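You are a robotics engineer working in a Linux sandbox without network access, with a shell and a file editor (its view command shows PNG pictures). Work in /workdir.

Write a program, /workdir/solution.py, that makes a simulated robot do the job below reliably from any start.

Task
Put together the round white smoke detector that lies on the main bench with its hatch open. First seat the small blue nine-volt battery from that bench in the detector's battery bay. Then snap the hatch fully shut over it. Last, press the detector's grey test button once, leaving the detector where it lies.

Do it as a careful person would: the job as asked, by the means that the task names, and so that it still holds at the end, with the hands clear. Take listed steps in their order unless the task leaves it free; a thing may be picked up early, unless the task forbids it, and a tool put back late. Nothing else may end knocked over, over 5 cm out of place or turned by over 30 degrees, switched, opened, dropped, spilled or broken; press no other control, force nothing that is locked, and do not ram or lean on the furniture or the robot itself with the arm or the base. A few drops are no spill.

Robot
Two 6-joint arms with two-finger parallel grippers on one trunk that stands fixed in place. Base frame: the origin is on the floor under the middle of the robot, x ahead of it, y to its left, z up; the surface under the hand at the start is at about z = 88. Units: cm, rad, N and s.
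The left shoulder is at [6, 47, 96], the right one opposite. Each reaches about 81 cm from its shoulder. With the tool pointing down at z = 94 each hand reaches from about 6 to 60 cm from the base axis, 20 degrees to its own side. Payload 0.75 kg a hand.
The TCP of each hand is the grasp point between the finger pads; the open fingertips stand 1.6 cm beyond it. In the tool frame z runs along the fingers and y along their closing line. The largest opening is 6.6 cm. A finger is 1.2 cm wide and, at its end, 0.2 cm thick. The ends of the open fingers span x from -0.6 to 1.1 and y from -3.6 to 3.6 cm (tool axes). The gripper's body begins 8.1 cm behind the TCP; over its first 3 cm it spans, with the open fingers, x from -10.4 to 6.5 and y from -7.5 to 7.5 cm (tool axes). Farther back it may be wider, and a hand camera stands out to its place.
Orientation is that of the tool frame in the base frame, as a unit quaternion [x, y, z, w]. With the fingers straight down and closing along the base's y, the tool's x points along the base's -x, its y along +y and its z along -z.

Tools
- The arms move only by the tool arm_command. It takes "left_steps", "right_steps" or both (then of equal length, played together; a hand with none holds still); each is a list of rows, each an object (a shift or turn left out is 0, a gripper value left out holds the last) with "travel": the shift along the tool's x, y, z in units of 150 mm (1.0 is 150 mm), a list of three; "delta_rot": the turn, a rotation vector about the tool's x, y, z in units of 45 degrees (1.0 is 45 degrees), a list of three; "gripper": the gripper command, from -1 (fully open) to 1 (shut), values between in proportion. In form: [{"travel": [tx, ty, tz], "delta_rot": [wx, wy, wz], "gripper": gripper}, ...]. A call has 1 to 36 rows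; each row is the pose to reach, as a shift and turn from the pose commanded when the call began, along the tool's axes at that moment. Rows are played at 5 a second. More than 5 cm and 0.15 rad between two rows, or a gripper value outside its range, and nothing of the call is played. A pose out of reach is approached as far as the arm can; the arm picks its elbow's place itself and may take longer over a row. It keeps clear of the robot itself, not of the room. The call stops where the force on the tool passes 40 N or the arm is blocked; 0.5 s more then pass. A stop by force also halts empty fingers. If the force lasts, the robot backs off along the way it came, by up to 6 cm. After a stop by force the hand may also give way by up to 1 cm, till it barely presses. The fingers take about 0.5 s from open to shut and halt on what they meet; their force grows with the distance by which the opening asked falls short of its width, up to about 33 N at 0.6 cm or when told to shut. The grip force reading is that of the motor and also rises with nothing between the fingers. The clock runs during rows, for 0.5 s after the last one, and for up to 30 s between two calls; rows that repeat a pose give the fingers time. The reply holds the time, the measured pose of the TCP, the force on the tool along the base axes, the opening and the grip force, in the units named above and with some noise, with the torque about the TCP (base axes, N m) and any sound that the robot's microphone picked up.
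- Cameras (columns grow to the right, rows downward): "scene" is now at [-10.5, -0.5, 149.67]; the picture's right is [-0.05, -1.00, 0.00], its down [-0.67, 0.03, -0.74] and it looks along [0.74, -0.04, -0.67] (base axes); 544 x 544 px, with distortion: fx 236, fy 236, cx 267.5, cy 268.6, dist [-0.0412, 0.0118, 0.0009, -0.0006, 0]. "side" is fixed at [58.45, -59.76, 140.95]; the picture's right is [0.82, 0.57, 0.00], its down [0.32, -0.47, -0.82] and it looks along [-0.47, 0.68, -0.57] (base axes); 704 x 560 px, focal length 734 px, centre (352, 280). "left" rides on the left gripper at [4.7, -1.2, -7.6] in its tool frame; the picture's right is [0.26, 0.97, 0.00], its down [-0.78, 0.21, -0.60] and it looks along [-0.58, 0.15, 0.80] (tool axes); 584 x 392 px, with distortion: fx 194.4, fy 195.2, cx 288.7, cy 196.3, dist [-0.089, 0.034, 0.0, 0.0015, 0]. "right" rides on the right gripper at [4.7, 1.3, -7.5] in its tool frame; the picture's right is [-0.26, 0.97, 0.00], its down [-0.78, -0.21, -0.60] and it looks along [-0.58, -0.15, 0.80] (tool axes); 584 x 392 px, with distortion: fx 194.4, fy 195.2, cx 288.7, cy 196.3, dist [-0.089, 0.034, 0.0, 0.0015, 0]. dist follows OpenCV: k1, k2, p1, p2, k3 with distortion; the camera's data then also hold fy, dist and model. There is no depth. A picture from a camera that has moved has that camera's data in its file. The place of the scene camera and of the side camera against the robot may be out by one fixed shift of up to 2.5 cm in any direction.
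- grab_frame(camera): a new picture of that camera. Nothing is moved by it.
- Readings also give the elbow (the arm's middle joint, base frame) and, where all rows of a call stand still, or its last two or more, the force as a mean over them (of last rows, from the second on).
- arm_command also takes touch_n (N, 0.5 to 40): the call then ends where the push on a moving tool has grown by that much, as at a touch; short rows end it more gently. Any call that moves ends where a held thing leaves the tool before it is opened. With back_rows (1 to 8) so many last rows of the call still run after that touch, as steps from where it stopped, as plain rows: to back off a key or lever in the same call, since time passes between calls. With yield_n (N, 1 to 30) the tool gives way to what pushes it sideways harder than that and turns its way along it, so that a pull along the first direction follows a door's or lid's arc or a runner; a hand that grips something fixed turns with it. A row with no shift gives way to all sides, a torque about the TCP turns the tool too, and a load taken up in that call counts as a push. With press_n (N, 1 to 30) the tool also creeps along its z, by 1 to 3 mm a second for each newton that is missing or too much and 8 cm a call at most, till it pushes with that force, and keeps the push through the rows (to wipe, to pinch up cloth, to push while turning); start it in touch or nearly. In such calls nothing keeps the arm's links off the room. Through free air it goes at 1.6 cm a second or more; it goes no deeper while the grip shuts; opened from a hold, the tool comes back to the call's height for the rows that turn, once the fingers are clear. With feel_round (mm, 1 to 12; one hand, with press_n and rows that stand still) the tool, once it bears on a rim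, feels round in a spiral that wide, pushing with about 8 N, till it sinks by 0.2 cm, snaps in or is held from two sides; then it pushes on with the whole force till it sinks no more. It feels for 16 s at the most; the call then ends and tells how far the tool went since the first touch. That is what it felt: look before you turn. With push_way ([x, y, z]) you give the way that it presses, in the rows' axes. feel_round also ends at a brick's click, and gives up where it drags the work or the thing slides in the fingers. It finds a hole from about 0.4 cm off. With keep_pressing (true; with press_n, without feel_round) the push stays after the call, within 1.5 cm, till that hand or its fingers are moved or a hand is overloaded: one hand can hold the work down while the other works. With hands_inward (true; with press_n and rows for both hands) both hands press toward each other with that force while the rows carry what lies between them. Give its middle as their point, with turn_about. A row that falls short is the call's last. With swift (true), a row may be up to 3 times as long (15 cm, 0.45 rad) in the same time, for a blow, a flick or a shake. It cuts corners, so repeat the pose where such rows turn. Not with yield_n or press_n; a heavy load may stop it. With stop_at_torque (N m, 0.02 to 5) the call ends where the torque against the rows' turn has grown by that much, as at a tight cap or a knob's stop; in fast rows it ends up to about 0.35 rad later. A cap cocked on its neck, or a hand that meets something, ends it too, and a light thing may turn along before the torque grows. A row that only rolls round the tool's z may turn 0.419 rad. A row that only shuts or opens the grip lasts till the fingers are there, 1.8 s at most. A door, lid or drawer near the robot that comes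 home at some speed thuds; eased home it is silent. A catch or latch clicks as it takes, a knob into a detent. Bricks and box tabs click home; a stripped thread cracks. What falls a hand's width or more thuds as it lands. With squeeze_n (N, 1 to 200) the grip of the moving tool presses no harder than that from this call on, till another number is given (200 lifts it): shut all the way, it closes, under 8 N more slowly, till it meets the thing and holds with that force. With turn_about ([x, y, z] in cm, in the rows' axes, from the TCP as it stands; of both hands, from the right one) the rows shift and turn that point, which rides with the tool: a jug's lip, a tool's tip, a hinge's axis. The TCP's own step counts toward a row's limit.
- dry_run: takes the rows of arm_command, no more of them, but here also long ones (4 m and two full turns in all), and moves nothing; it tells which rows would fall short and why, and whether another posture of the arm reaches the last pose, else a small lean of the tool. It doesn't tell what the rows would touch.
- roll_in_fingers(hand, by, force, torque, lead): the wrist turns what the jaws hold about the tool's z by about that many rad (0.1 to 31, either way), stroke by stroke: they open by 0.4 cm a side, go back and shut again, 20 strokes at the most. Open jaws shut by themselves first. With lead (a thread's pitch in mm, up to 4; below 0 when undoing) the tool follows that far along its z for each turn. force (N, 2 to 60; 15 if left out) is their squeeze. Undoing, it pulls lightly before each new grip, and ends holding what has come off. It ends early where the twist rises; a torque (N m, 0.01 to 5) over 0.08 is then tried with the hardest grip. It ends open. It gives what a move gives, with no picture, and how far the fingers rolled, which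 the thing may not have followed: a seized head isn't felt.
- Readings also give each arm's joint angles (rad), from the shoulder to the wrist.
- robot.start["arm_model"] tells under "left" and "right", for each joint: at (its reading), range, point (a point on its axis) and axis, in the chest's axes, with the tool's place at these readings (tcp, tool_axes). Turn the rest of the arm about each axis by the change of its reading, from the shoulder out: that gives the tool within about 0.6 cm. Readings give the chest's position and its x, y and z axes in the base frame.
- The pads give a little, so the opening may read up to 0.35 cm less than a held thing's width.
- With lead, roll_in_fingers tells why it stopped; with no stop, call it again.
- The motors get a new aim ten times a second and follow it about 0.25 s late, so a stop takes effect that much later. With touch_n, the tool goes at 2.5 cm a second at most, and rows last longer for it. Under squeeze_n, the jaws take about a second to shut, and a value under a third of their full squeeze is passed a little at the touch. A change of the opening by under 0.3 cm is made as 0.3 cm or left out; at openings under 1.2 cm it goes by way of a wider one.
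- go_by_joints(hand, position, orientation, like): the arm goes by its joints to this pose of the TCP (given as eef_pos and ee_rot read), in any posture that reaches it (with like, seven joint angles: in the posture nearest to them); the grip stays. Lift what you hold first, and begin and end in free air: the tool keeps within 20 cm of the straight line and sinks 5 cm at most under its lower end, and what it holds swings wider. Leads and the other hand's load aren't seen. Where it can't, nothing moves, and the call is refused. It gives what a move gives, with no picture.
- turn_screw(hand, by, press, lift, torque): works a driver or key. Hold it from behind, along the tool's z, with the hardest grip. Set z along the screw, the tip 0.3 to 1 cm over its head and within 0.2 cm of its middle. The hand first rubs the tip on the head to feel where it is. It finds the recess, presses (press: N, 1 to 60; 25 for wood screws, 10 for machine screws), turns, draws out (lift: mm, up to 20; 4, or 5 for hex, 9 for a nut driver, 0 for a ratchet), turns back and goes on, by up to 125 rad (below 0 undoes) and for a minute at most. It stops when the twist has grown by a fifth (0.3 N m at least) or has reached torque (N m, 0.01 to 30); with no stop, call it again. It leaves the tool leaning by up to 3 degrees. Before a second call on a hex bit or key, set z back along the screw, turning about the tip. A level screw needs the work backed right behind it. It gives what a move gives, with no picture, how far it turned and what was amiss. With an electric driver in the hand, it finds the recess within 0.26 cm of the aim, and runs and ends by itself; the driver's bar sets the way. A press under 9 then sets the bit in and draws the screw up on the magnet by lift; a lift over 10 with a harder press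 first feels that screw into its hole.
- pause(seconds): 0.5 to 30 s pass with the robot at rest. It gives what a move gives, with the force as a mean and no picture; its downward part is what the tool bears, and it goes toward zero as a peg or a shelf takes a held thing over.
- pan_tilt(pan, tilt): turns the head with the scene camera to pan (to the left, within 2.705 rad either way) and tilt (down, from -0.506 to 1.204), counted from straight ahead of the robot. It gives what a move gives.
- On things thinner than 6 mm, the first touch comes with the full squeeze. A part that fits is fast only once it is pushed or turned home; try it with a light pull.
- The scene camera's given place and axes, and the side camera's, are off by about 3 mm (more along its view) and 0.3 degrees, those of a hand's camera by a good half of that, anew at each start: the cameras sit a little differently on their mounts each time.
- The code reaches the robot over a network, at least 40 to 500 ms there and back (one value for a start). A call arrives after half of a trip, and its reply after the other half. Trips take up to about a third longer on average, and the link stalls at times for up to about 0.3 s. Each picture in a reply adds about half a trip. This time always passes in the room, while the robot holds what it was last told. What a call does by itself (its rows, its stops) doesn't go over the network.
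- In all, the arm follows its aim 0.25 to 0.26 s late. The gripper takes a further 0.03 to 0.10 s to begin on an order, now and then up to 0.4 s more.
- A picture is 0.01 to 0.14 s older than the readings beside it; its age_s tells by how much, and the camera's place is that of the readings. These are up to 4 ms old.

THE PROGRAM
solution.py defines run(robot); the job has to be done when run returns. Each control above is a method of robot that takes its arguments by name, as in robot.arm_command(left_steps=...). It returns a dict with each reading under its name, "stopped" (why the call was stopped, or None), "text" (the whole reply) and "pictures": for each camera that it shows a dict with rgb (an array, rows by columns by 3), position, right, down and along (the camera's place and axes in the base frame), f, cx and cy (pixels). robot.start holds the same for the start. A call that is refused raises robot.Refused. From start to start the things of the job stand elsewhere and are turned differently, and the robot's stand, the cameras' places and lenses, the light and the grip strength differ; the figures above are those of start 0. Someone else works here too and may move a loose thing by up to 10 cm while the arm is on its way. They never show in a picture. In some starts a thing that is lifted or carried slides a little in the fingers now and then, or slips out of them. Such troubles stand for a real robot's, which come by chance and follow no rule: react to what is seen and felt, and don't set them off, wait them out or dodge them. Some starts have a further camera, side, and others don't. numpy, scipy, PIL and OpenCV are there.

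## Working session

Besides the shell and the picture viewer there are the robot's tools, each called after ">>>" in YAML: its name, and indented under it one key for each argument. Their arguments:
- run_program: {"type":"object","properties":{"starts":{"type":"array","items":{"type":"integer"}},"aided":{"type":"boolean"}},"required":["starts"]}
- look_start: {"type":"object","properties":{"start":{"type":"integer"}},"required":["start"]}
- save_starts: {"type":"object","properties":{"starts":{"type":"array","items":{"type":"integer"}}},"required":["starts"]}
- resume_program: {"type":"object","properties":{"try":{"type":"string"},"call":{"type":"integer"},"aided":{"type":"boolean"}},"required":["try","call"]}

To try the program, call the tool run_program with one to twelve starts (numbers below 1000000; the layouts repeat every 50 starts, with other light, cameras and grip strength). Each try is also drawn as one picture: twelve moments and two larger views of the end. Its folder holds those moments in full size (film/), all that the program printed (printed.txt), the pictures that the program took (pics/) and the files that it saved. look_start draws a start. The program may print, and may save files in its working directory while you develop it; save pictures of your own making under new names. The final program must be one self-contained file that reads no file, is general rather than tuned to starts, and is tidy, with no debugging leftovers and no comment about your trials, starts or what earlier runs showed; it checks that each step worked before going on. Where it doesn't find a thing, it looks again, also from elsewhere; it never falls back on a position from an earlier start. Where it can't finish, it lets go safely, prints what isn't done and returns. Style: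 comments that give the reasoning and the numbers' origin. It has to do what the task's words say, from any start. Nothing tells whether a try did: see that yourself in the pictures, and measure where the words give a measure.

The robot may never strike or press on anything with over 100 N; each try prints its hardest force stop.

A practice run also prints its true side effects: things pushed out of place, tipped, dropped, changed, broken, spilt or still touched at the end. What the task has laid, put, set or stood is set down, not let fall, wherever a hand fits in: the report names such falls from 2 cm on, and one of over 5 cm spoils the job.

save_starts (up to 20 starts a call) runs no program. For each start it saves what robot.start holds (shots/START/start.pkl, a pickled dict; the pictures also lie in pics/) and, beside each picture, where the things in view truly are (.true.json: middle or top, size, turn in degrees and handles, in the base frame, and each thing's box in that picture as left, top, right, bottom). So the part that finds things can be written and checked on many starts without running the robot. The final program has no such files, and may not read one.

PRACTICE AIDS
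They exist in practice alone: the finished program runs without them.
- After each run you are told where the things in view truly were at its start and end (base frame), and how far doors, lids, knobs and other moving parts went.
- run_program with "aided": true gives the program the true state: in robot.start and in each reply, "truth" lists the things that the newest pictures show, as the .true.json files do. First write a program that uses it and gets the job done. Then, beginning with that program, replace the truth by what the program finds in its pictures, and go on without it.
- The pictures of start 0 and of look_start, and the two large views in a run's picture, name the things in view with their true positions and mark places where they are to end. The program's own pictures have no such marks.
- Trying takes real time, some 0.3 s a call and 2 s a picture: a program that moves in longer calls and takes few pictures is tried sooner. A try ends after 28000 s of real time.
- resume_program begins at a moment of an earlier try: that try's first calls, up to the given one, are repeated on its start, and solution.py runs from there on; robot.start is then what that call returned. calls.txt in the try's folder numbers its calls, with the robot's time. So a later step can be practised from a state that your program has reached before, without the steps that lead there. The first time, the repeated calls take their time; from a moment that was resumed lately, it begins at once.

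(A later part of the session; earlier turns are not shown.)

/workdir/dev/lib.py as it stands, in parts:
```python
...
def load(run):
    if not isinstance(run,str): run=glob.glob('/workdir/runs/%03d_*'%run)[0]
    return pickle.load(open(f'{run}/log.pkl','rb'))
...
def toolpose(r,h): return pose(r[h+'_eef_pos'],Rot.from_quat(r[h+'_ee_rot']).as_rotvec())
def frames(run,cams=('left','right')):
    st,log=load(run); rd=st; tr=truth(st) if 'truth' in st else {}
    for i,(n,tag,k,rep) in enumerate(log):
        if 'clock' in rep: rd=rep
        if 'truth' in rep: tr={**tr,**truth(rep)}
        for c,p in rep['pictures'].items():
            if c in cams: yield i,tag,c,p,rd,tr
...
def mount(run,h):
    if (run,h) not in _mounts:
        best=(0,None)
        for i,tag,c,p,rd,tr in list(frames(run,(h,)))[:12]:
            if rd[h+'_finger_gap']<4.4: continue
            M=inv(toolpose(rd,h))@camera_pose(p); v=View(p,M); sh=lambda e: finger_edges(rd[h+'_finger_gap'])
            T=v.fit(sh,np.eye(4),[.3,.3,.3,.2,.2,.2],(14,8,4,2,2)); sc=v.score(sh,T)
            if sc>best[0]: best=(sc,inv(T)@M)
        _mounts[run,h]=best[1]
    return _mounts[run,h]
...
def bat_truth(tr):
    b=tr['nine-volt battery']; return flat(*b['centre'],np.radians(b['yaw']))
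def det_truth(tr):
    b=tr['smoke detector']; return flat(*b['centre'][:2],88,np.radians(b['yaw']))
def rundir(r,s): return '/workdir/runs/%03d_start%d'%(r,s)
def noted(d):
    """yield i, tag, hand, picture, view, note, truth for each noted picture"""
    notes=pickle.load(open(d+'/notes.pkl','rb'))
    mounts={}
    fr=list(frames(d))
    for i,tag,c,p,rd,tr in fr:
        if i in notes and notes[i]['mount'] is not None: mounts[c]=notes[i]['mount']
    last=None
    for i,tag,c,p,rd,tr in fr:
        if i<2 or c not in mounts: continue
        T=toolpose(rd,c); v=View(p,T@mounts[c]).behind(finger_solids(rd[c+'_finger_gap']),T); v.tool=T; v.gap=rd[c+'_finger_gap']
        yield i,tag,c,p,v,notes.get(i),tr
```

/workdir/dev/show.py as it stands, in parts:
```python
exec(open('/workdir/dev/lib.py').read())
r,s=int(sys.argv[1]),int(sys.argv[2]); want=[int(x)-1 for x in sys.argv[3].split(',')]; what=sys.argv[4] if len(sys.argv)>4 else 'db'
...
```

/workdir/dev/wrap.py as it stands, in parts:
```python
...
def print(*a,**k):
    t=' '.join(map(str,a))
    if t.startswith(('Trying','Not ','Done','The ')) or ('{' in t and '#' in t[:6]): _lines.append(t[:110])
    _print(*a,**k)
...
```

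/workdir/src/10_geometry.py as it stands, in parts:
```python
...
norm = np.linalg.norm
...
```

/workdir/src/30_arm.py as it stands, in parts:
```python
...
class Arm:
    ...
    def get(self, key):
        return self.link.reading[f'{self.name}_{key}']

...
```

View /workdir/dev/b.png

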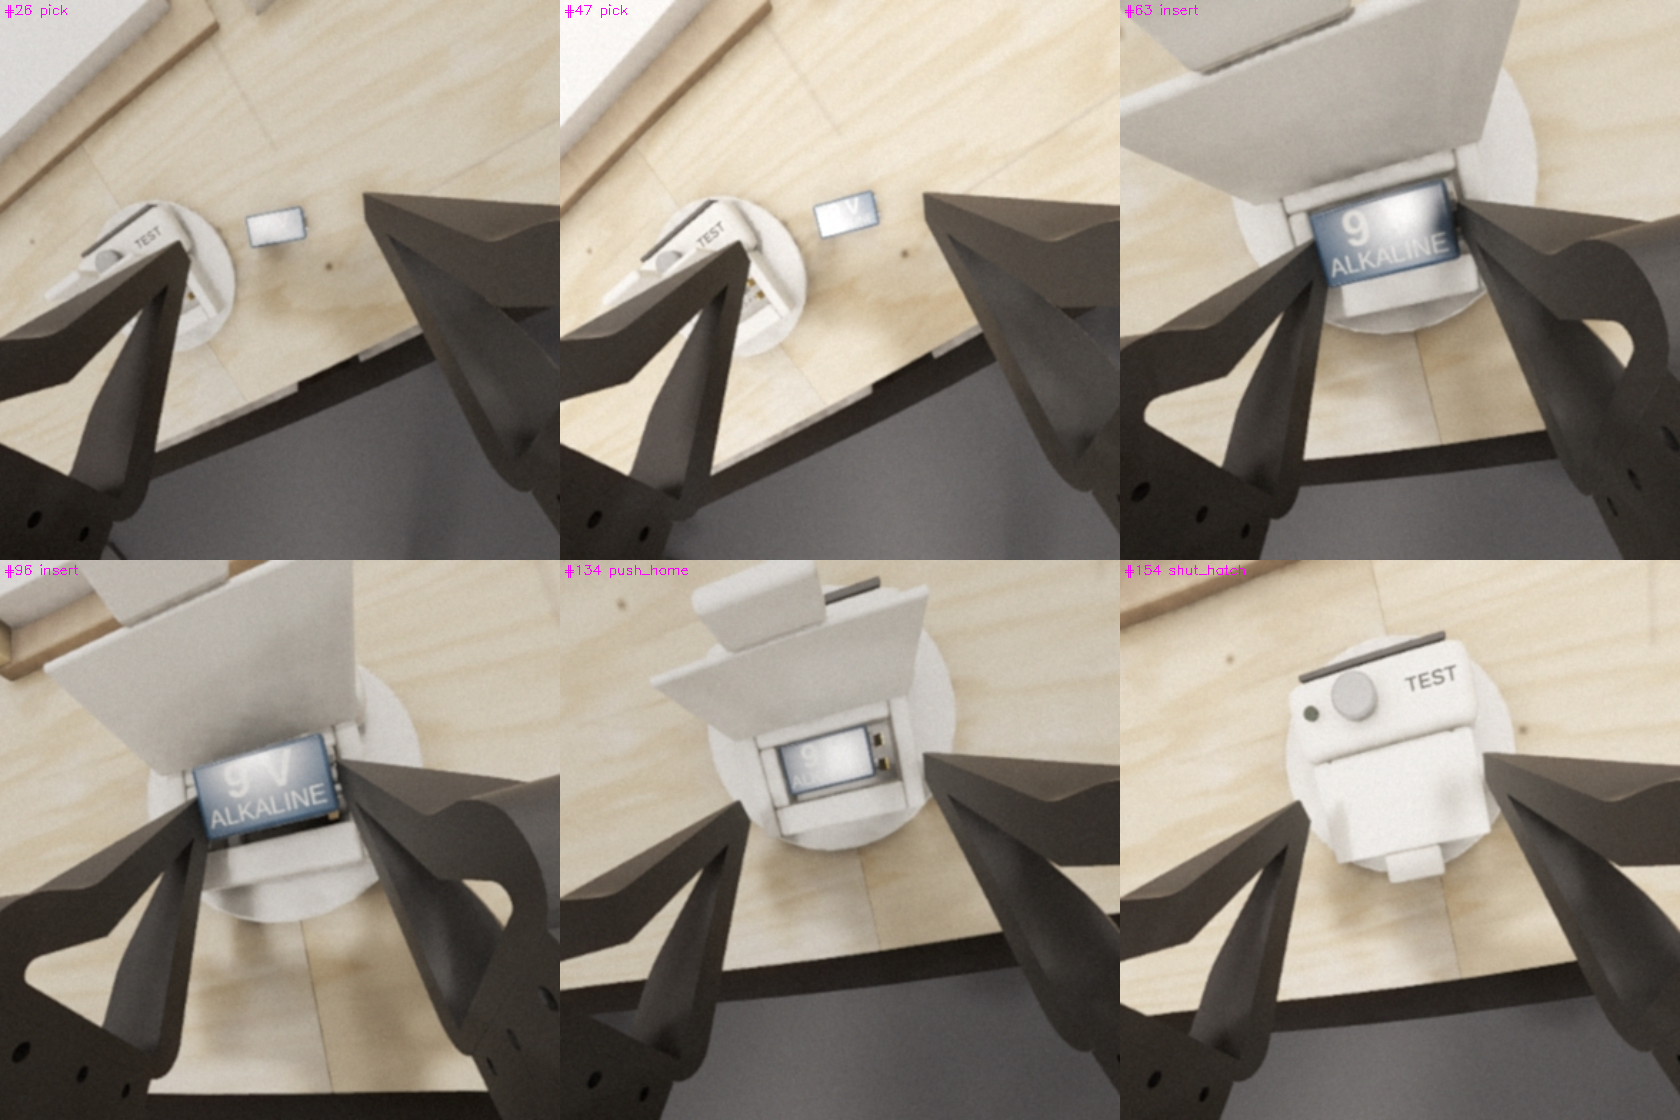

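View /workdir/dev/a.png

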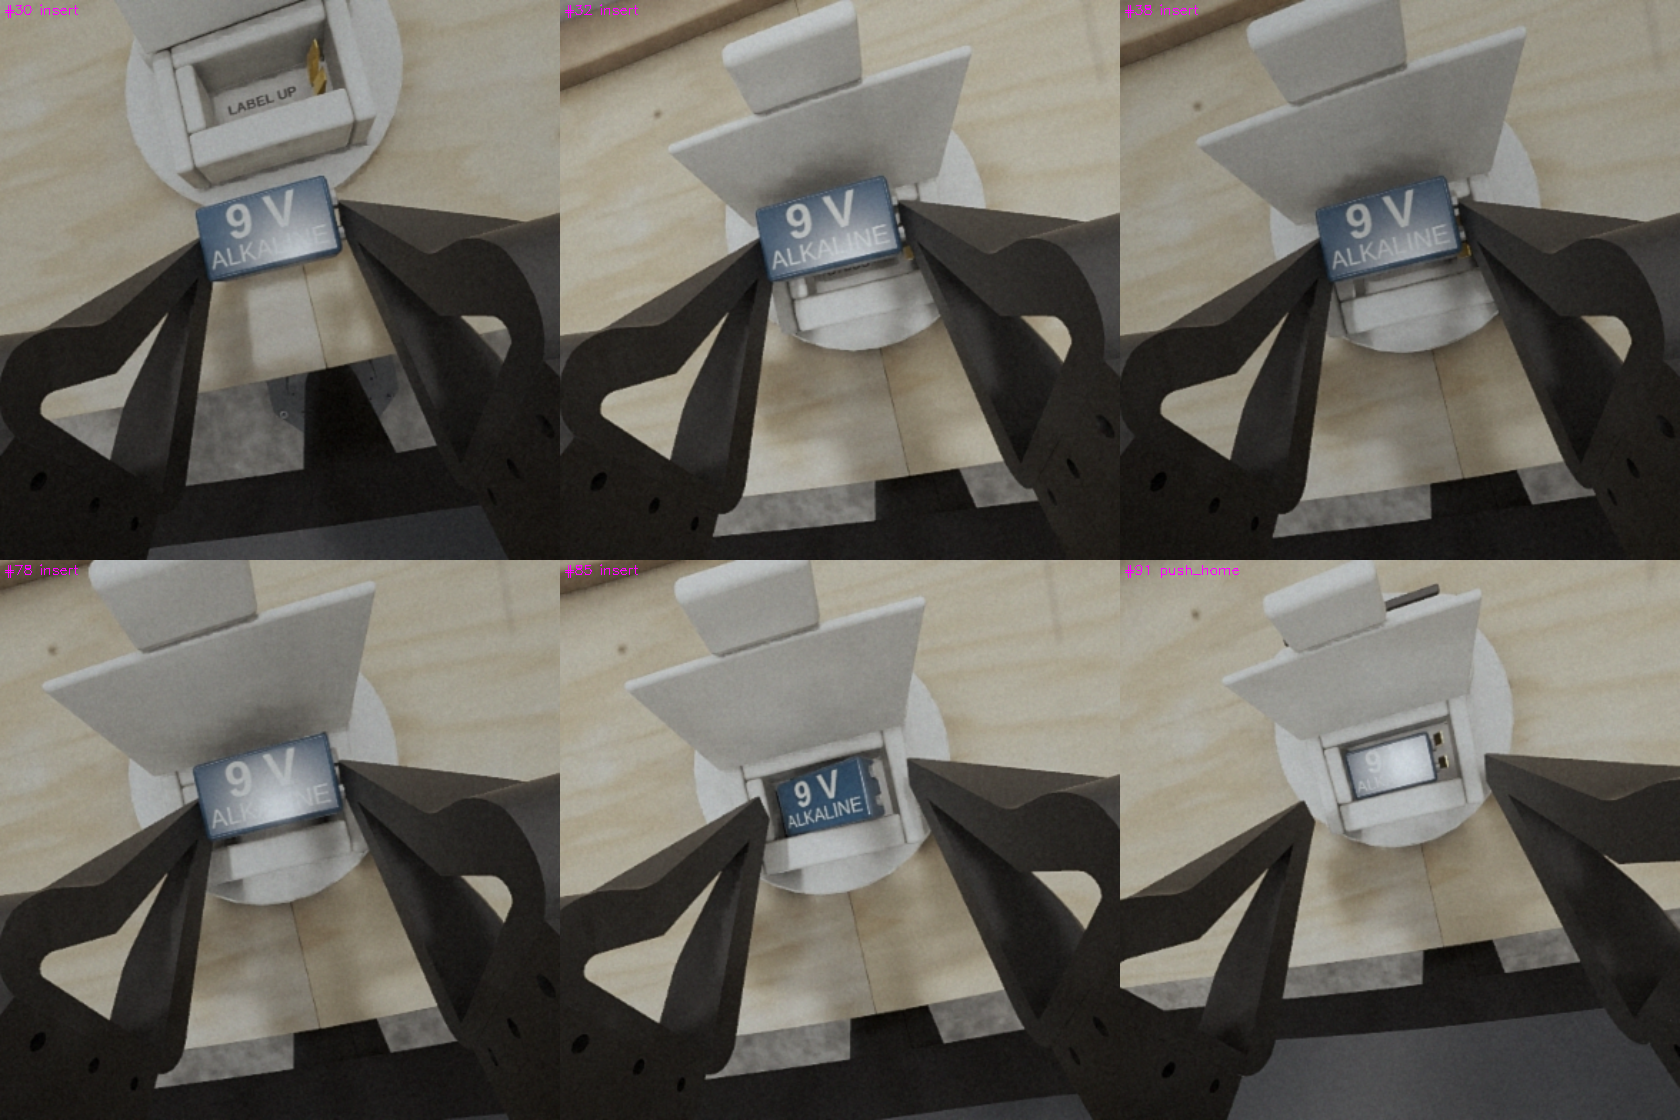

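```bash
cd /workdir; cat > dev/pl.sh <<'EOF'
#!/bin/bash
# compact log view: pl.sh DIR [from] [to]
grep -v see_detector $1/printed.txt | sed -E 's/  */ /g; s/\| bat [^|]*\| det ([^|]*)\|/| d \1|/; s/TRUE bat \[[^]]*\] y[-0-9]* /T /; s/stopped in row/row/' | grep -v "^ *$" | grep -v "stops so far': '[0-9]*, the hardest at [0-9]* N'}" | cut -c1-200 | sed -n "${2:-1},${3:-400}p"
EOF
chmod +x dev/pl.sh; dev/pl.sh runs/014_start15 1 110
```

```text
>> survey #4 t=6
>> inspect_detector #6 t=7
 #8 r inspect_detector=ok gap 6.60| d [40.39 0.72 88.24] y-87 l3 | rel - | T l0 det [40. 0.] y-90 h105 rel [ 12.6 -10.2 0.8]
>> locate_battery #8 t=11
 #10 r locate_battery=None gap 6.60| d [40.05 1.54 87.94] y-87 l4 | rel [ 12.76 -10.62 2.09] y36 l4 | T l0 det [40. 0.] y-90 h105 rel [ 12.6 -10.2 0.8]
>> plan #10 t=16
 plan right yaw 90 tilt 25 -
>> pick #10 t=16
 #12 r look=True gap 6.60| d [40.02 1.3 88.6 ] y-86 l4 | rel [ 12.65 -10.46 1.94] y36 l3 | T l0 det [40. 0.] y-90 h105 rel [ 12.6 -10.2 0.8]
 #14 r look=False gap 6.60| d [39.24 1.47 88.08] y-86 l4 | rel [ 12.65 -10.46 1.94] y37 l2 | T l0 det [40. 0.] y-90 h105 rel [ 12.6 -10.2 0.8]
 #16 r look=False gap 6.60| d [38.92 1.62 88.18] y-86 l4 | rel [ 12.65 -10.46 1.94] y37 l1 | T l0 det [40. 0.] y-90 h105 rel [ 12.6 -10.2 0.8]
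 #19 {'stopped': 'row 5 (right hand): the held thing left the tool; the commanded pose is now the measured one', 'stopped in row 5 (right hand)': 'the held thing left the tool; the commanded pose is n
Trying again: the battery has slipped from the fingers.
>> let_go #19 t=34
>> locate_battery #20 t=36
 #23 r locate_battery=None gap 6.58| d [39.89 1.42 88.47] y-86 l3 | rel [ 12.71 -10.84 1.77] y49 l5 | T l0 det [40. 0.] y-90 h105 rel [ 12.6 -10.6 0.8]
>> plan #23 t=40
 plan right yaw 180 tilt 0 [ 39.73 -15.25 89.32] y-80 l0
>> pick #23 t=40
 #26 r look=False gap 4.99| d [40.16 1.32 87.39] y-86 l3 | rel [ 12.71 -10.84 1.77] y49 l2 | T l0 det [40. 0.] y-90 h105 rel [ 12.6 -10.6 0.8]
 #28 r look=False gap 4.99| d [39.54 1.21 87.66] y-86 l3 | rel [ 12.71 -10.84 1.77] y50 l3 | T l0 det [40. 0.] y-90 h105 rel [ 12.6 -10.6 0.8]
 #30 r look=False gap 4.99| d [39.52 1.13 87.71] y-86 l3 | rel [ 12.71 -10.84 1.77] y49 l7 | T l0 det [40. 0.] y-90 h105 rel [ 12.6 -10.6 0.8]
 #34 r look=False gap 2.50| d [39.52 1.13 87.71] y-86 l3 | rel [ 12.64 -11.03 4.53] y48 l2 | T l0 det [40. 0.] y-90 h105 rel [ 12.7 -10.8 3.4]
>> set_down #34 t=64
 #36 r look=False gap 2.49| d [39.52 1.13 87.71] y-86 l3 | rel [16.53 -0.82 4.08] y7 l6 | T l6 det [40. 0.] y-90 h105 rel [15.6 -0.3 3.7]
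 #40 r look=False gap 4.89| d [39.68 1.22 87.74] y-86 l3 | rel [16.2 -0.72 1.18] y5 l2 | T l0 det [40. 0.] y-90 h105 rel [15.2 0. 0.8]
>> plan #40 t=73
 plan right yaw 90 tilt 25 -
>> pick #40 t=73
 #44 r look=True gap 6.58| d [39.77 0.81 87.71] y-87 l3 | rel [15.73 -0.08 1.97] y7 l1 | T l0 det [40. 0.] y-90 h105 rel [15.2 0. 0.8]
 #46 r look=False gap 6.58| d [39.25 1.13 87.04] y-87 l3 | rel [15.73 -0.08 1.97] y7 l1 | T l0 det [40. 0.] y-90 h105 rel [15.2 0. 0.8]
 #48 r look=False gap 6.58| d [38.96 1.37 86.96] y-87 l3 | rel [15.73 -0.08 1.97] y7 l1 | T l0 det [40. 0.] y-90 h105 rel [15.2 0. 0.8]
 #52 r look=False gap 4.75| d [38.96 1.37 86.96] y-87 l3 | rel [15.85 0.07 4.48] y7 l1 | T l0 det [40. 0.] y-90 h105 rel [15.2 -0.1 3.4]
>> insert #52 t=98
 #54 r look=False gap 4.72| d [38.96 1.37 86.96] y-87 l3 | rel [ 0.48 -9.47 3.22] y1 l2 | T l3 det [39.9 0.3] y-92 h105 rel [ 1.25 -10.06 1.1 ]
 #56 r look=False gap 4.72| d [38.96 1.37 86.96] y-87 l3 | rel [ 0.31 -2.18 5.08] y0 l1 | T l1 det [43.1 0.5] y-90 h105 rel [ 0.4 -6.3 3.3]
 #58 r look=False gap 4.72| d [38.96 1.37 86.96] y-87 l3 | rel [ 0.35 -1.97 5.04] y-0 l0 | T l1 det [43.3 0.4] y-91 h105 rel [ 0.51 -6.29 3.3 ]
 #60 r look=False gap 4.72| d [38.96 1.37 86.96] y-87 l3 | rel [ 0.39 -2.02 4.89] y0 l3 | T l2 det [43.4 0.4] y-91 h105 rel [ 0.61 -6.39 3. ]
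 #62 r look=False gap 4.72| d [38.96 1.37 86.96] y-87 l3 | rel [ 0.5 -2.06 5.36] y-0 l2 | T l4 det [43.4 0.4] y-91 h105 rel [ 0.72 -6.59 3.2 ]
 #64 r look=False gap 4.72| d [38.96 1.37 86.96] y-87 l3 | rel [ 0.52 -1.96 4.88] y0 l4 | T l5 det [43.4 0.4] y-91 h105 rel [ 0.71 -6.39 3.1 ]
 #66 r look=False gap 4.72| d [38.96 1.37 86.96] y-87 l3 | rel [ 0.13 -1.99 4.91] y0 l2 | T l2 det [43.4 0.4] y-91 h105 rel [ 0.31 -6.5 3. ]
 #68 r look=False gap 4.72| d [38.96 1.37 86.96] y-87 l3 | rel [ 0.63 -2. 4.67] y-0 l2 | T l3 det [43.4 0.4] y-91 h105 rel [ 0.81 -6.39 3. ]
 #70 r look=False gap 4.72| d [38.96 1.37 86.96] y-87 l3 | rel [ 0.42 -1.92 4.51] y-0 l1 | T l2 det [43.4 0.4] y-91 h105 rel [ 0.51 -6.29 2.7 ]
 #72 r look=False gap 4.72| d [38.96 1.37 86.96] y-87 l3 | rel [ 0.42 -2.29 4.79] y0 l4 | T l4 det [43.4 0.4] y-91 h105 rel [ 0.62 -6.69 3.1 ]
 #74 r look=False gap 4.72| d [38.96 1.37 86.96] y-87 l3 | rel [ 0.36 -2. 4.81] y-0 l3 | T l1 det [43.4 0.4] y-91 h105 rel [ 0.51 -6.39 3. ]
Trying again: the battery would not go into the bay.
>> let_go #74 t=125
 #76 r look=False gap 4.72| d [38.96 1.37 86.96] y-87 l3 | rel [ 0.59 -1.91 5.9 ] y-0 l0 | T l1 det [43.4 0.4] y-91 h105 rel [ 0.71 -6.39 4.2 ]
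>> set_down #76 t=127
 #78 r look=False gap 4.72| d [38.96 1.37 86.96] y-87 l3 | rel [13.72 -0.67 3.19] y-0 l6 | T l6 det [43.4 0.4] y-91 h105 rel [13.77 -4.06 2. ]
 #82 r look=False gap 6.60| d [39.22 1.21 87.24] y-87 l3 | rel [13.47 -0.41 1.95] y0 l2 | T l0 det [43.4 0.4] y-91 h105 rel [13.67 -3.66 0.8 ]
>> locate_battery #83 t=140
 #88 r locate_battery=None gap 6.60| d [39.22 1.21 87.24] y-87 l3 | rel [14.12 -0.39 0.29] y-2 l2 | T l0 det [43.4 0.4] y-91 h105 rel [13.67 -3.66 0.8 ]
>> plan #88 t=148
 plan right yaw 90 tilt 33 -
>> pick #88 t=148
 #90 r look=False gap 6.60| d [39.46 1.56 89.18] y-87 l3 | rel [14.12 -0.39 0.29] y-0 l6 | T l0 det [43.4 0.4] y-91 h105 rel [13.67 -3.66 0.8 ]
 #92 r look=False gap 6.60| d [38.85 1.92 88.71] y-87 l3 | rel [14.12 -0.39 0.29] y1 l9 | T l0 det [43.4 0.4] y-91 h105 rel [13.67 -3.66 0.8 ]
 #94 r look=False gap 6.60| d [38.71 2.08 88.76] y-87 l3 | rel [14.12 -0.39 0.29] y1 l5 | T l0 det [43.4 0.4] y-91 h105 rel [13.67 -3.66 0.8 ]
 #97 r look=False gap 4.75| d [38.71 2.08 88.76] y-87 l3 | rel [14.4 -0.31 2.72] y1 l5 | T l0 det [43.4 0.4] y-91 h105 rel [13.77 -3.76 3.3 ]
>> insert #97 t=162
 #99 r look=False gap 4.75| d [38.71 2.08 88.76] y-87 l3 | rel [ 0.16 -9.64 3.48] y0 l1 | T l6 det [43.4 0.4] y-91 h105 rel [ 0.34 -13.9 3. ]
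 #101 r look=False gap 4.75| d [38.71 2.08 88.76] y-87 l3 | rel [ 0.41 -1.97 4.95] y-0 l1 | T l4 det [43.4 0.4] y-91 h105 rel [-0.09 -6.5 4.9 ]
 #103 r look=False gap 4.75| d [38.71 2.08 88.76] y-87 l3 | rel [ 0.52 -2. 4.67] y0 l1 | T l4 det [43.4 0.4] y-91 h105 rel [ 0.01 -6.5 4.6 ]
 #105 r look=False gap 4.75| d [38.71 2.08 88.76] y-87 l3 | rel [ 0.45 -2.12 4.95] y-0 l0 | T l5 det [43.4 0.4] y-91 h105 rel [-0.08 -6.6 4.9 ]
 #107 r look=False gap 4.75| d [38.71 2.08 88.76] y-87 l3 | rel [ 0.26 -2.03 5.07] y0 l0 | T l4 det [43.4 0.4] y-91 h105 rel [-0.29 -6.51 5.1 ]
 #109 r look=False gap 4.75| d [38.71 2.08 88.76] y-87 l3 | rel [ 0.53 -1.89 4.93] y0 l0 | T l4 det [43.4 0.4] y-91 h105 rel [ 0.01 -6.4 4.9 ]
 #111 r look=False gap 4.75| d [38.71 2.08 88.76] y-87 l3 | rel [ 0.55 -1.94 4.99] y-0 l0 | T l4 det [43.4 0.4] y-91 h105 rel [ 0.01 -6.4 5. ]
 #113 r look=False gap 4.75| d [38.71 2.08 88.76] y-87 l3 | rel [ 0.35 -2.03 4.96] y0 l0 | T l5 det [43.4 0.4] y-91 h105 rel [-0.09 -6.5 4.9 ]
 #115 r look=False gap 4.75| d [38.71 2.08 88.76] y-87 l3 | rel [ 0.55 -2.05 4.88] y0 l0 | T l5 det [43.4 0.4] y-91 h105 rel [ 0.01 -6.5 4.9 ]
 #117 r look=False gap 4.75| d [38.71 2.08 88.76] y-87 l3 | rel [ 0.45 -1.95 4.84] y-0 l0 | T l5 det [43.4 0.4] y-91 h105 rel [-0.09 -6.4 4.8 ]
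 #119 r look=False gap 4.75| d [38.71 2.08 88.76] y-87 l3 | rel [ 0.36 -2.08 4.76] y-0 l1 | T l4 det [43.4 0.4] y-91 h105 rel [-0.08 -6.6 4.7 ]
Trying again: the battery would not go into the bay.
>> let_go #119 t=189
 #121 r look=False gap 4.75| d [38.71 2.08 88.76] y-87 l3 | rel [ 0.55 -2.01 5.94] y-0 l1 | T l4 det [43.4 0.4] y-91 h105 rel [ 0.02 -6.6 5.9 ]
>> set_down #121 t=191
 #123 r look=False gap 4.75| d [38.71 2.08 88.76] y-87 l3 | rel [-7.67 -8.71 4.08] y-0 l3 | T l2 det [43.4 0.4] y-91 h105 rel [ -7.66 -13.64 3.4 ]
 #127 r look=False gap 6.55| d [38.93 1.96 88.66] y-87 l3 | rel [-8.17 -8.66 1.64] y-0 l4 | T l0 det [43.4 0.4] y-91 h105 rel [ -8.07 -13.44 0.8 ]
>> locate_battery #128 t=203
 #131 r locate_battery=None gap 6.55| d [38.93 1.96 88.66] y-87 l3 | rel [-8.23 -8.44 0.1 ] y-1 l3 | T l0 det [43.4 0.4] y-91 h105 rel [ -8.07 -13.44 0.8 ]
>> plan #131 t=210
 plan left yaw 90 tilt 33 -
>> inspect_detector #131 t=210
 #134 l inspect_detector=ok gap 6.60| d [42.07 0.89 86.92] y-92 l4 | rel [-7.45 -9.08 -1.04] y4 l4 | T l0 det [43.4 0.4] y-91 h105 rel [ -8.07 -13.44 0.8 ]
>> plan #134 t=219
 plan left yaw 90 tilt 33 -
>> pick #134 t=219
 #136 l look=False gap 6.60| d [42.07 0.89 86.92] y-92 l4 | rel [ -8.64 -13.39 0.46] y4 l6 | T l0 det [43.4 0.4] y-91 h105 rel [ -8.07 -13.44 0.8 ]
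Trying again: the battery is not where it was.
>> let_go #136 t=227
>> locate_battery #137 t=230
 #141 l locate_battery=None gap 6.60| d [42.45 2.23 85.81] y-89 l3 | rel [ -6.04 -14.13 1.76] y-0 l2 | T l0 det [43.4 0.4] y-91 h105 rel [ -8.07 -13.44 0.8 ]
>> plan #141 t=235
 plan left yaw 90 tilt 25 -
>> pick #141 t=235
 #143 l look=raised gap 6.60| d [42.45 2.23 85.81] y-89 l3 | rel [ -6.04 -14.13 1.76] y-0 l2 | T l0 det [43.4 0.4] y-91 h105 rel [ -8.07 -13.44 0.8 ]
Trying again: the battery is not in sight.
>> let_go #143 t=239
>> locate_battery #144 t=242
 #148 l locate_battery=None gap 6.60| d [42.65 2.36 85.61] y-89 l4 | rel [ -6.29 -14.16 1.91] y-1 l2 | T l0 det [43.4 0.4] y-91 h105 rel [ -8.07 -13.44 0.8 ]
>> plan #148 t=247
 plan left yaw 90 tilt 25 -
>> pick #148 t=247
 #150 l look=raised gap 6.60| d [42.65 2.36 85.61] y-89 l4 | rel [ -6.29 -14.16 1.91] y-1 l2 | T l0 det [43.4 0.4] y-91 h105 rel [ -8.07 -13.44 0.8 ]
Trying again: the battery is not in sight.
>> let_go #150 t=251
>> locate_battery #151 t=254
 #155 l locate_battery=None gap 6.60| d [42.67 2.29 85.59] y-89 l4 | rel [ -6.27 -14.19 2.02] y-1 l2 | T l0 det [43.4 0.4] y-91 h105 rel [ -8.07 -13.44 0.8 ]
>> plan #155 t=259
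 plan left yaw 90 tilt 25 -
```

```bash
cd /workdir; dev/pl.sh runs/014_start16 1 70
```

```text
>> survey #4 t=5
>> inspect_detector #6 t=6
 #8 r inspect_detector=ok gap 6.60| d [44.99 5.31 87.52] y-84 l2 | rel - | T l0 det [45. 5.] y-90 h105 rel [ 10.7 -12.5 0.8]
>> locate_battery #8 t=10
 #10 r locate_battery=None gap 6.60| d [44.99 5.31 87.52] y-84 l2 | rel [ 9.28 -13.37 0.23] y-86 l3 | T l0 det [45. 5.] y-90 h105 rel [ 10.7 -12.5 0.8]
>> plan #10 t=14
 plan left yaw -90 tilt -14 [40.13 17.43 88.37] y-100 l0
>> inspect_detector #10 t=14
 #13 l inspect_detector=ok gap 6.60| d [45.65 4.48 88.1 ] y-88 l3 | rel [ 10.35 -12.51 1.11] y-81 l5 | T l0 det [45. 5.] y-90 h105 rel [ 10.7 -12.5 0.8]
>> plan #13 t=20
 plan left yaw 90 tilt 25 -
>> pick #13 t=20
 #15 l look=False gap 6.60| d [44.97 4.14 87.96] y-88 l3 | rel [ 10.35 -12.51 1.11] y-84 l2 | T l0 det [45. 5.] y-90 h105 rel [ 10.7 -12.5 0.8]
 #17 l look=False gap 6.60| d [44.62 4.35 88.21] y-88 l3 | rel [ 10.35 -12.51 1.11] y-85 l3 | T l0 det [45. 5.] y-90 h105 rel [ 10.7 -12.5 0.8]
 #19 l look=False gap 6.60| d [44.52 4.4 88.28] y-88 l3 | rel [ 10.35 -12.51 1.11] y-85 l1 | T l0 det [45. 5.] y-90 h105 rel [ 10.7 -12.5 0.8]
 #22 l look=False gap 4.77| d [44.52 4.4 88.28] y-88 l3 | rel [ 10.33 -12.47 3.14] y-84 l1 | T l1 det [45. 5.] y-90 h105 rel [ 10.6 -12.6 3. ]
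>> insert #22 t=35
 #25 l look=True gap 4.77| d [44.72 3.94 88.46] y-90 l4 | rel [ 0.27 -9.7 3.78] y1 l2 | T l1 det [45. 5.] y-90 h105 rel [ 0.2 -9.8 3.6]
 #27 l look=True gap 4.77| d [44.87 4.06 88.29] y-90 l3 | rel [ 0.55 -2.4 4.99] y-0 l1 | T l2 det [45. 5.] y-90 h105 rel [ 0.5 -2.5 5. ]
 #29 l look=True gap 4.77| d [44.89 4.06 88.27] y-90 l3 | rel [ 0.39 -1.99 5.13] y-0 l0 | T l2 det [45. 5.] y-90 h105 rel [ 0.4 -2.1 5.1]
 #31 l look=True gap 4.77| d [44.84 4.06 88.29] y-90 l3 | rel [ 0.46 -1.8 4.15] y0 l0 | T l2 det [45. 5.] y-90 h105 rel [ 0.4 -1.9 4.1]
 #34 l look=True gap 5.37| d [44.94 4.05 88.3 ] y-90 l3 | rel [ 0.75 -2.02 3.01] y0 l29 | T l28 det [45. 5.] y-90 h105 rel [ 0.7 -2.1 3.1]
>> push_home #34 t=57
 #40 l look=True gap 6.60| d [45.09 4.1 88.34] y-90 l3 | rel [-0.08 -2.03 2.31] y1 l2 | T l0 det [45. 5.1] y-90 h105 rel [ 0. -2. 2.]
>> shut_hatch #40 t=66
>> sweep_hatch #40 t=66
 #48 l see_hatch=15.0 gap 6.60| d [45.5 4.1 88.17] y-89 l0 | rel [-0.16 -2.54 2.38] y-0 l3 | T l0 det [45.2 4.9] y-90 h4 rel [ 0. -2.1 2. ]
 #49 {'heard': 'click'}
 #52 l see_hatch=16.0 gap 6.60| d [45.5 4.1 88.17] y-89 l0 | rel [-0.16 -2.54 2.38] y-0 l3 | T l0 det [45.5 4.5] y-90 h-0 rel [-0.1 -2.1 2. ]
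 #53 {'stopped': 'row 20 (left hand): the force on the tool passed its limit at 40 N (the readings are from after the stop); the commanded pose is now the measured one', 'stops so far': '1, the hardes
 #56 l see_hatch=90.0 gap 6.57| d [45.5 4.1 88.17] y-89 l0 | rel [-0.16 -2.54 2.38] y-0 l3 | T l0 det [46. 3.9] y-89 h-0 rel [-0.04 -2.1 2. ]
>> sweep_hatch #56 t=102
 #61 {'stopped': 'row 22 (left hand): the force on the tool passed its limit at 41 N (the readings are from after the stop); the commanded pose is now the measured one', 'stops so far': '2, the hardes
 #64 l see_hatch=4.0 gap 6.57| d [46.08 3.48 87.6 ] y-87 l3 | rel [-0.89 -3.23 2.8 ] y-2 l6 | T l0 det [46.4 3.2] y-89 h-0 rel [-0.03 -2. 2. ]
Traceback (most recent call last):
 File "solution.py", line 1320, in run
 try: _run(rb)
 ~~~~^^^^
 File "solution.py", line 1266, in run
 job.shut_hatch()
 ~~~~~~~~~~~~~~^^
 File "solution.py", line 1295, in g
 out=f(self,*a,**k); return out
 File "solution.py", line 1238, in shut_hatch
 raise Trouble('the hatch did not click shut')
<run_path>.Trouble: the hatch did not click shut
 #49 {'heard': 'click'}
 #53 {'stopped': 'row 20 (left hand): the force on the tool passed its limit at 40 N (the reading
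 #61 {'stopped': 'row 22 (left hand): the force on the tool passed its limit at 41 N (the reading
END calls 64 pictures 23 clock [123.6] cpu 8
```

```bash
cd /workdir; cat > dev/mkset.py <<'EOF'
exec(open('/workdir/dev/lib.py').read())
out=[]
for d in sorted(sum([glob.glob('/workdir/runs/%s_start*'%r) for r in sys.argv[2:]],[])):
    last=[]
    notes=pickle.load(open(d+'/notes.pkl','rb')); fr=list(frames(d)); mounts={}
    for i,tag,c,p,rd,tr in fr:
        if i in notes and notes[i]['mount'] is not None: mounts[c]=notes[i]['mount']
    n0=len(out)
    for i,tag,c,p,rd,tr in fr:
        if i<2 or c not in mounts or 'smoke detector' not in tr or 'nine-volt battery' not in tr: continue
        T=toolpose(rd,c); key=np.r_[T[:3,3],T[:3,:3].ravel()*10,tr['smoke detector']['centre'],tr['nine-volt battery']['centre'],rd[c+'_finger_gap']]
        if any(norm(key-k)<0.9 for k in last): continue
        last.append(key)
        out.append(dict(id='%s:%d'%(d.split('/')[-1].replace('_start','/').lstrip('0'),i+1),tag=tag,cam=c,p=p,tool=T,mount=mounts[c],gap=rd[c+'_finger_gap'],tr=tr,note=notes.get(i)))
    print(d,len(fr),len(out)-n0)
pickle.dump(out,open('/workdir/dev/%s.pkl'%sys.argv[1],'wb')); print(len(out))
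EOF
python3 dev/mkset.py set1 013 014; python3 - <<'EOF'
import pickle
s=pickle.load(open('/workdir/dev/set1.pkl','rb'))
print(s[30]['id'],s[30]['tr'])
EOF
dev/pl.sh runs/014_start30 1 60 | cut -c1-170
```

```text
/workdir/runs/013_start0 44 32
/workdir/runs/013_start14 28 25
/workdir/runs/014_start1 51 39
/workdir/runs/014_start10 64 49
/workdir/runs/014_start15 79 42
/workdir/runs/014_start16 22 19
/workdir/runs/014_start26 28 26
/workdir/runs/014_start30 281 110
/workdir/runs/014_start5 40 32
/workdir/runs/014_start7 29 24
398
13/0:111 {'nine-volt battery': {'name': 'nine-volt battery', 'centre': [38.6, 0.7, 90.0], 'size': [4.8, 2.6, 1.7], 'yaw': -90.0, 'tilt': 0, 'foot_top_z': [89.2, 90.9]}, 'detector battery bay': {'name': 'detector battery bay', 'top': [38.5, 0.5, 89.2], 'size': [5.3, 3.0], 'yaw': -90.0}, 'battery hatch': {'name': 'battery hatch', 'centre': [41.6, 0.7, 94.8], 'handles': [[42.5, 0.7, 97.7]], 'moves': 'turns', 'axis': [-0.01, 1.0, 0.0], 'pivot': [40.8, 0.7, 91.7], 'now': 105.0, 'shut_open': [0.0, 105.0]}, 'detector test button': {'name': 'detector test button', 'centre': [43.5, 1.7, 92.2], 'handles': [[43.5, 1.7, 92.7]], 'moves': 'slides', 'axis': [0.0, 0.0, -1.0], 'now': -0.0, 'shut_open': [0.0, 0.4]}, 'battery contact springs': {'name': 'battery contact springs', 'centre': [38.5, -2.0, 90.2], 'moves': 'slides', 'axis': [0.01, -1.0, 0.0], 'now': 0.08, 'shut_open': [0.0, 0.5]}, 'smoke detector': {'name': 'smoke detector', 'centre': [40.5, 0.7, 89.8], 'size': [14.0, 14.0, 3.6], 'yaw': -90.0, 'tilt': 0, 'foot_top_z': [88.0, 91.6]}, 'filled trim board': {'name': 'filled trim board', 'centre': [60.0, -30.0, 88.9], 'size': [24.0, 13.0, 1.8], 'yaw': -88.0, 'tilt': 0, 'foot_top_z': [88.0, 89.8]}, 'mitred return piece': {'name': 'mitred return piece', 'centre':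 [57.0, -50.0, 88.9], 'size': [5.0, 7.0, 1.8], 'yaw': -90.0, 'tilt': 0, 'foot_top_z': [88.0, 89.8]}, 'marked drawer front': {'name': 'marked drawer front', 'centre': [64.0, 2.0, 90.1], 'size': [30.0, 15.0, 1.8], 'yaw': -90.0, 'tilt': 0, 'foot_top_z': [89.2, 91.0]}, 'freshly glued block': {'name': 'freshly glued block', 'centre': [31.0, 74.0, 90.5], 'size': [10.0, 4.6, 5.0], 'yaw': -88.0, 'tilt': 0, 'foot_top_z': [88.0, 93.0]}, 'freshly filled sample board': {'name': 'freshly filled sample board', 'centre': [35.0, -68.0, 88.9], 'size': [10.0, 16.0, 1.8], 'yaw': -93.0, 'tilt': 0, 'foot_top_z': [88.0, 89.8]}, 'right runner screw': {'name': 'right runner screw', 'centre': [64.0, 29.0, 89.6], 'moves': 'slides', 'axis': [0.0, 0.0, -1.0], 'now': 1.4, 'shut_open': [0.0, 1.4]}, 'hot glue gun': {'name': 'hot glue gun', 'centre': [83.3, -22.2, 89.7], 'size': [14.7, 22.5, 3.4], 'yaw': -90.0, 'tilt': 0, 'foot_top_z': [88.0, 91.4]}, 'glue gun trigger': {'name': 'glue gun trigger', 'centre': [82.4, -21.9, 89.7], 'handles': [[81.8, -21.9, 89.7]], 'moves': 'slides', 'axis': [1.0, 0.0, 0.0], 'now': -0.0, 'shut_open': [0.0, 0.9]}, 'middle runner screw': {'name': 'middle runner screw', 'centre': [64.0, 40.0, 91.0], 'moves': 'slides', 'axis': [0.0, 0.0, -1.0], 'now': 0.0, 'shut_open': [0.0, 1.4]}}
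>> survey #4 t=6
>> inspect_detector #6 t=8
 #8 l inspect_detector=ok gap 6.59| d [44.6 0.84 87.3 ] y-88 l2 | rel - | T l0 det [45. 0.] y-90 h105 rel [10.6 6.3 0.8]
>> locate_battery #8 t=12
>> survey #8 t=12
>> survey #11 t=18
>> survey #13 t=20
>> inspect_detector #15 t=23
 #17 l inspect_detector=ok gap 6.59| d [44.73 0.59 87.63] y-89 l2 | rel - | T l0 det [45. 0.] y-90 h105 rel [10.6 6.3 0.8]
 #19 l locate_battery=None gap 6.59| d [44.64 0.75 87.59] y-89 l2 | rel [10.75 6.72 0.72] y61 l3 | T l0 det [45. 0.] y-90 h105 rel [10.6 6.3 0.8]
>> plan #19 t=30
 plan right yaw 90 tilt 33 -
>> inspect_detector #19 t=30
 #22 r inspect_detector=ok gap 6.59| d [45.32 1.45 88.77] y-88 l4 | rel [10.77 6.72 0.03] y61 l7 | T l0 det [45. 0.] y-90 h105 rel [10.6 6.3 0.8]
>> plan #22 t=38
 plan right yaw 90 tilt 33 -
>> pick #22 t=38
 #25 r look=False gap 6.59| d [45.1 0.4 88.5] y-88 l4 | rel [10.77 6.72 0.03] y61 l7 | T l0 det [45. 0.] y-90 h105 rel [10.6 6.3 0.8]
 #27 r look=False gap 6.59| d [44.23 0.58 87.9 ] y-88 l4 | rel [10.77 6.72 0.03] y63 l1 | T l0 det [45. 0.] y-90 h105 rel [10.6 6.3 0.8]
 #29 r look=False gap 6.59| d [43.95 0.59 88. ] y-88 l4 | rel [10.77 6.72 0.03] y63 l2 | T l0 det [45. 0.] y-90 h105 rel [10.6 6.3 0.8]
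 #33 r look=False gap 4.81| d [43.95 0.59 88. ] y-88 l4 | rel [10.71 6.72 2.5 ] y63 l3 | T l0 det [45. 0.] y-90 h105 rel [10.5 6.1 3.3]
>> insert #33 t=59
 #36 r look=False gap 4.81| d [43.95 0.59 88. ] y-88 l4 | rel [ 0.33 -9.33 3.58] y0 l1 | T l1 det [45. 0.] y-90 h105 rel [ 1.7 -9.7 2.8]
 #38 r look=False gap 4.81| d [43.95 0.59 88. ] y-88 l4 | rel [ 0.35 -2.14 5.05] y0 l1 | T l3 det [45. 0.] y-90 h105 rel [ 1.4 -2.8 4.6]
 #40 r look=False gap 4.81| d [43.95 0.59 88. ] y-88 l4 | rel [ 0.4 -2. 4.91] y0 l3 | T l2 det [45. 0.] y-90 h105 rel [ 1.4 -2.6 4.5]
 #42 r look=False gap 4.81| d [43.95 0.59 88. ] y-88 l4 | rel [ 0.6 -2.01 4.72] y-0 l1 | T l1 det [45. 0.] y-90 h105 rel [ 1.7 -2.6 4.3]
 #44 r look=False gap 4.81| d [43.95 0.59 88. ] y-88 l4 | rel [ 0.42 -2.04 4.7 ] y0 l0 | T l1 det [45. 0.] y-90 h105 rel [ 1.5 -2.6 4.3]
 #46 r look=False gap 4.81| d [43.95 0.59 88. ] y-88 l4 | rel [ 0.37 -2.14 4.82] y0 l0 | T l1 det [45. 0.] y-90 h105 rel [ 1.5 -2.7 4.4]
 #48 r look=False gap 4.81| d [43.95 0.59 88. ] y-88 l4 | rel [ 0.49 -1.94 4.97] y-0 l1 | T l0 det [45. 0.] y-90 h105 rel [ 1.6 -2.5 4.5]
 #50 r look=False gap 4.79| d [43.95 0.59 88. ] y-88 l4 | rel [ 0.45 -1.83 4.88] y-0 l1 | T l1 det [45. 0.] y-90 h105 rel [ 1.6 -2.4 4.5]
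 #52 r look=False gap 4.79| d [43.95 0.59 88. ] y-88 l4 | rel [ 0.39 -1.94 4.73] y0 l0 | T l1 det [45. 0.] y-90 h105 rel [ 1.5 -2.5 4.3]
 #54 r look=False gap 4.79| d [43.95 0.59 88. ] y-88 l4 | rel [ 0.54 -2.15 4.71] y0 l1 | T l1 det [45. 0.] y-90 h105 rel [ 1.7 -2.7 4.3]
 #56 r look=False gap 4.79| d [43.95 0.59 88. ] y-88 l4 | rel [ 0.38 -2.11 4.76] y0 l0 | T l0 det [45. 0.] y-90 h105 rel [ 1.5 -2.7 4.3]
Trying again: the battery would not go into the bay.
>> let_go #56 t=99
 #58 r look=False gap 4.79| d [43.95 0.59 88. ] y-88 l4 | rel [ 0.59 -2.17 5.64] y0 l0 | T l1 det [45. 0.] y-90 h105 rel [ 1.7 -2.8 5.2]
>> set_down #58 t=102
 #60 r look=False gap 4.79| d [43.95 0.59 88. ] y-88 l4 | rel [ 7.21 -9.07 3.99] y0 l4 | T l3 det [45. 0.] y-90 h105 rel [ 8.6 -9.4 3.3]
 #64 r look=False gap 6.59| d [44.15 0.62 88.11] y-88 l4 | rel [ 7.15 -9.6 1.55] y-0 l3 | T l0 det [45. 0.] y-90 h105 rel [ 8.6 -9.7 0.8]
>> locate_battery #65 t=115
 #70 r locate_battery=None gap 6.59| d [44.15 0.62 88.11] y-88 l4 | rel [ 8.01 -8.48 -0.39] y-4 l2 | T l0 det [45. 0.] y-90 h105 rel [ 8.6 -9.7 0.8]
>> plan #70 t=124
 plan right yaw 90 tilt 33 -
>> pick #70 t=124
 #72 r look=False gap 6.59| d [44.15 0.62 88.11] y-88 l4 | rel [ 7.48 -8.55 2.15] y-2 l1 | T l0 det [45. 0.] y-90 h105 rel [ 8.6 -9.7 0.8]
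 #74 r look=False gap 6.59| d [43.37 0.76 87.49] y-88 l4 | rel [ 7.48 -8.55 2.15] y-1 l1 | T l0 det [45. 0.] y-90 h105 rel [ 8.6 -9.7 0.8]
 #76 r look=False gap 6.59| d [43.08 0.83 87.32] y-88 l4 | rel [ 7.48 -8.55 2.15] y-0 l1 | T l0 det [45. 0.] y-90 h105 rel [ 8.6 -9.7 0.8]
 #80 r look=False gap 4.73| d [43.08 0.83 87.32] y-88 l4 | rel [ 7.45 -8.37 5.1 ] y0 l2 | T l1 det [45. 0.] y-90 h105 rel [ 8.5 -9.7 3.8]
>> insert #80 t=141
 #82 r look=False gap 4.73| d [43.08 0.83 87.32] y-88 l4 | rel [ 0.44 -9.52 3.77] y-0 l1 | T l2 det [45. 0.] y-90 h105 rel [ 1.5 -11. 2.4]
 #84 r look=False gap 4.73| d [43.08 0.83 87.32] y-88 l4 | rel [ 0.22 -2.24 4.84] y0 l1 | T l2 det [47.5 0. ] y-91 h105 rel [ 1.11 -6.38 3.8 ]
 #86 r look=False gap 4.73| d [43.08 0.83 87.32] y-88 l4 | rel [ 0.35 -1.95 4.99] y-0 l0 | T l1 det [47.8 0. ] y-92 h105 rel [ 1.32 -6.36 4. ]
 #88 r look=False gap 4.73| d [43.08 0.83 87.32] y-88 l4 | rel [ 0.56 -2.1 4.73] y0 l1 | T l2 det [47.8 0. ] y-92 h105 rel [ 1.53 -6.45 3.7 ]
 #90 r look=False gap 4.73| d [43.08 0.83 87.32] y-88 l4 | rel [ 0.38 -2.01 4.75] y0 l1 | T l2 det [47.8 0. ] y-92 h105 rel [ 1.32 -6.36 3.7 ]
 #92 r look=False gap 4.73| d [43.08 0.83 87.32] y-88 l4 | rel [ 0.37 -1.92 5.25] y-0 l0 | T l1 det [47.8 0. ] y-92 h105 rel [ 1.42 -6.35 4.2 ]
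 #94 r look=False gap 4.73| d [43.08 0.83 87.32] y-88 l4 | rel [ 0.46 -2.04 5. ] y0 l0 | T l1 det [47.8 0. ] y-92 h105 rel [ 1.43 -6.45 3.9 ]
 #96 r look=False gap 4.73| d [43.08 0.83 87.32] y-88 l4 | rel [ 0.44 -2.06 4.88] y-0 l0 | T l1 det [47.8 0. ] y-92 h105 rel [ 1.43 -6.45 3.9 ]
 #98 r look=False gap 4.73| d [43.08 0.83 87.32] y-88 l4 | rel [ 0.28 -1.97 5.07] y0 l0 | T l1 det [47.8 0. ] y-92 h105 rel [ 1.22 -6.36 4. ]
 #100 r look=False gap 4.73| d [43.08 0.83 87.32] y-88 l4 | rel [ 0.28 -1.99 5.07] y0 l0 | T l1 det [47.8 0. ] y-92 h105 rel [ 1.32 -6.36 4. ]
 #102 r look=False gap 4.73| d [43.08 0.83 87.32] y-88 l4 | rel [ 0.58 -2.08 4.61] y0 l1 | T l2 det [47.8 0. ] y-92 h105 rel [ 1.63 -6.45 3.6 ]
```

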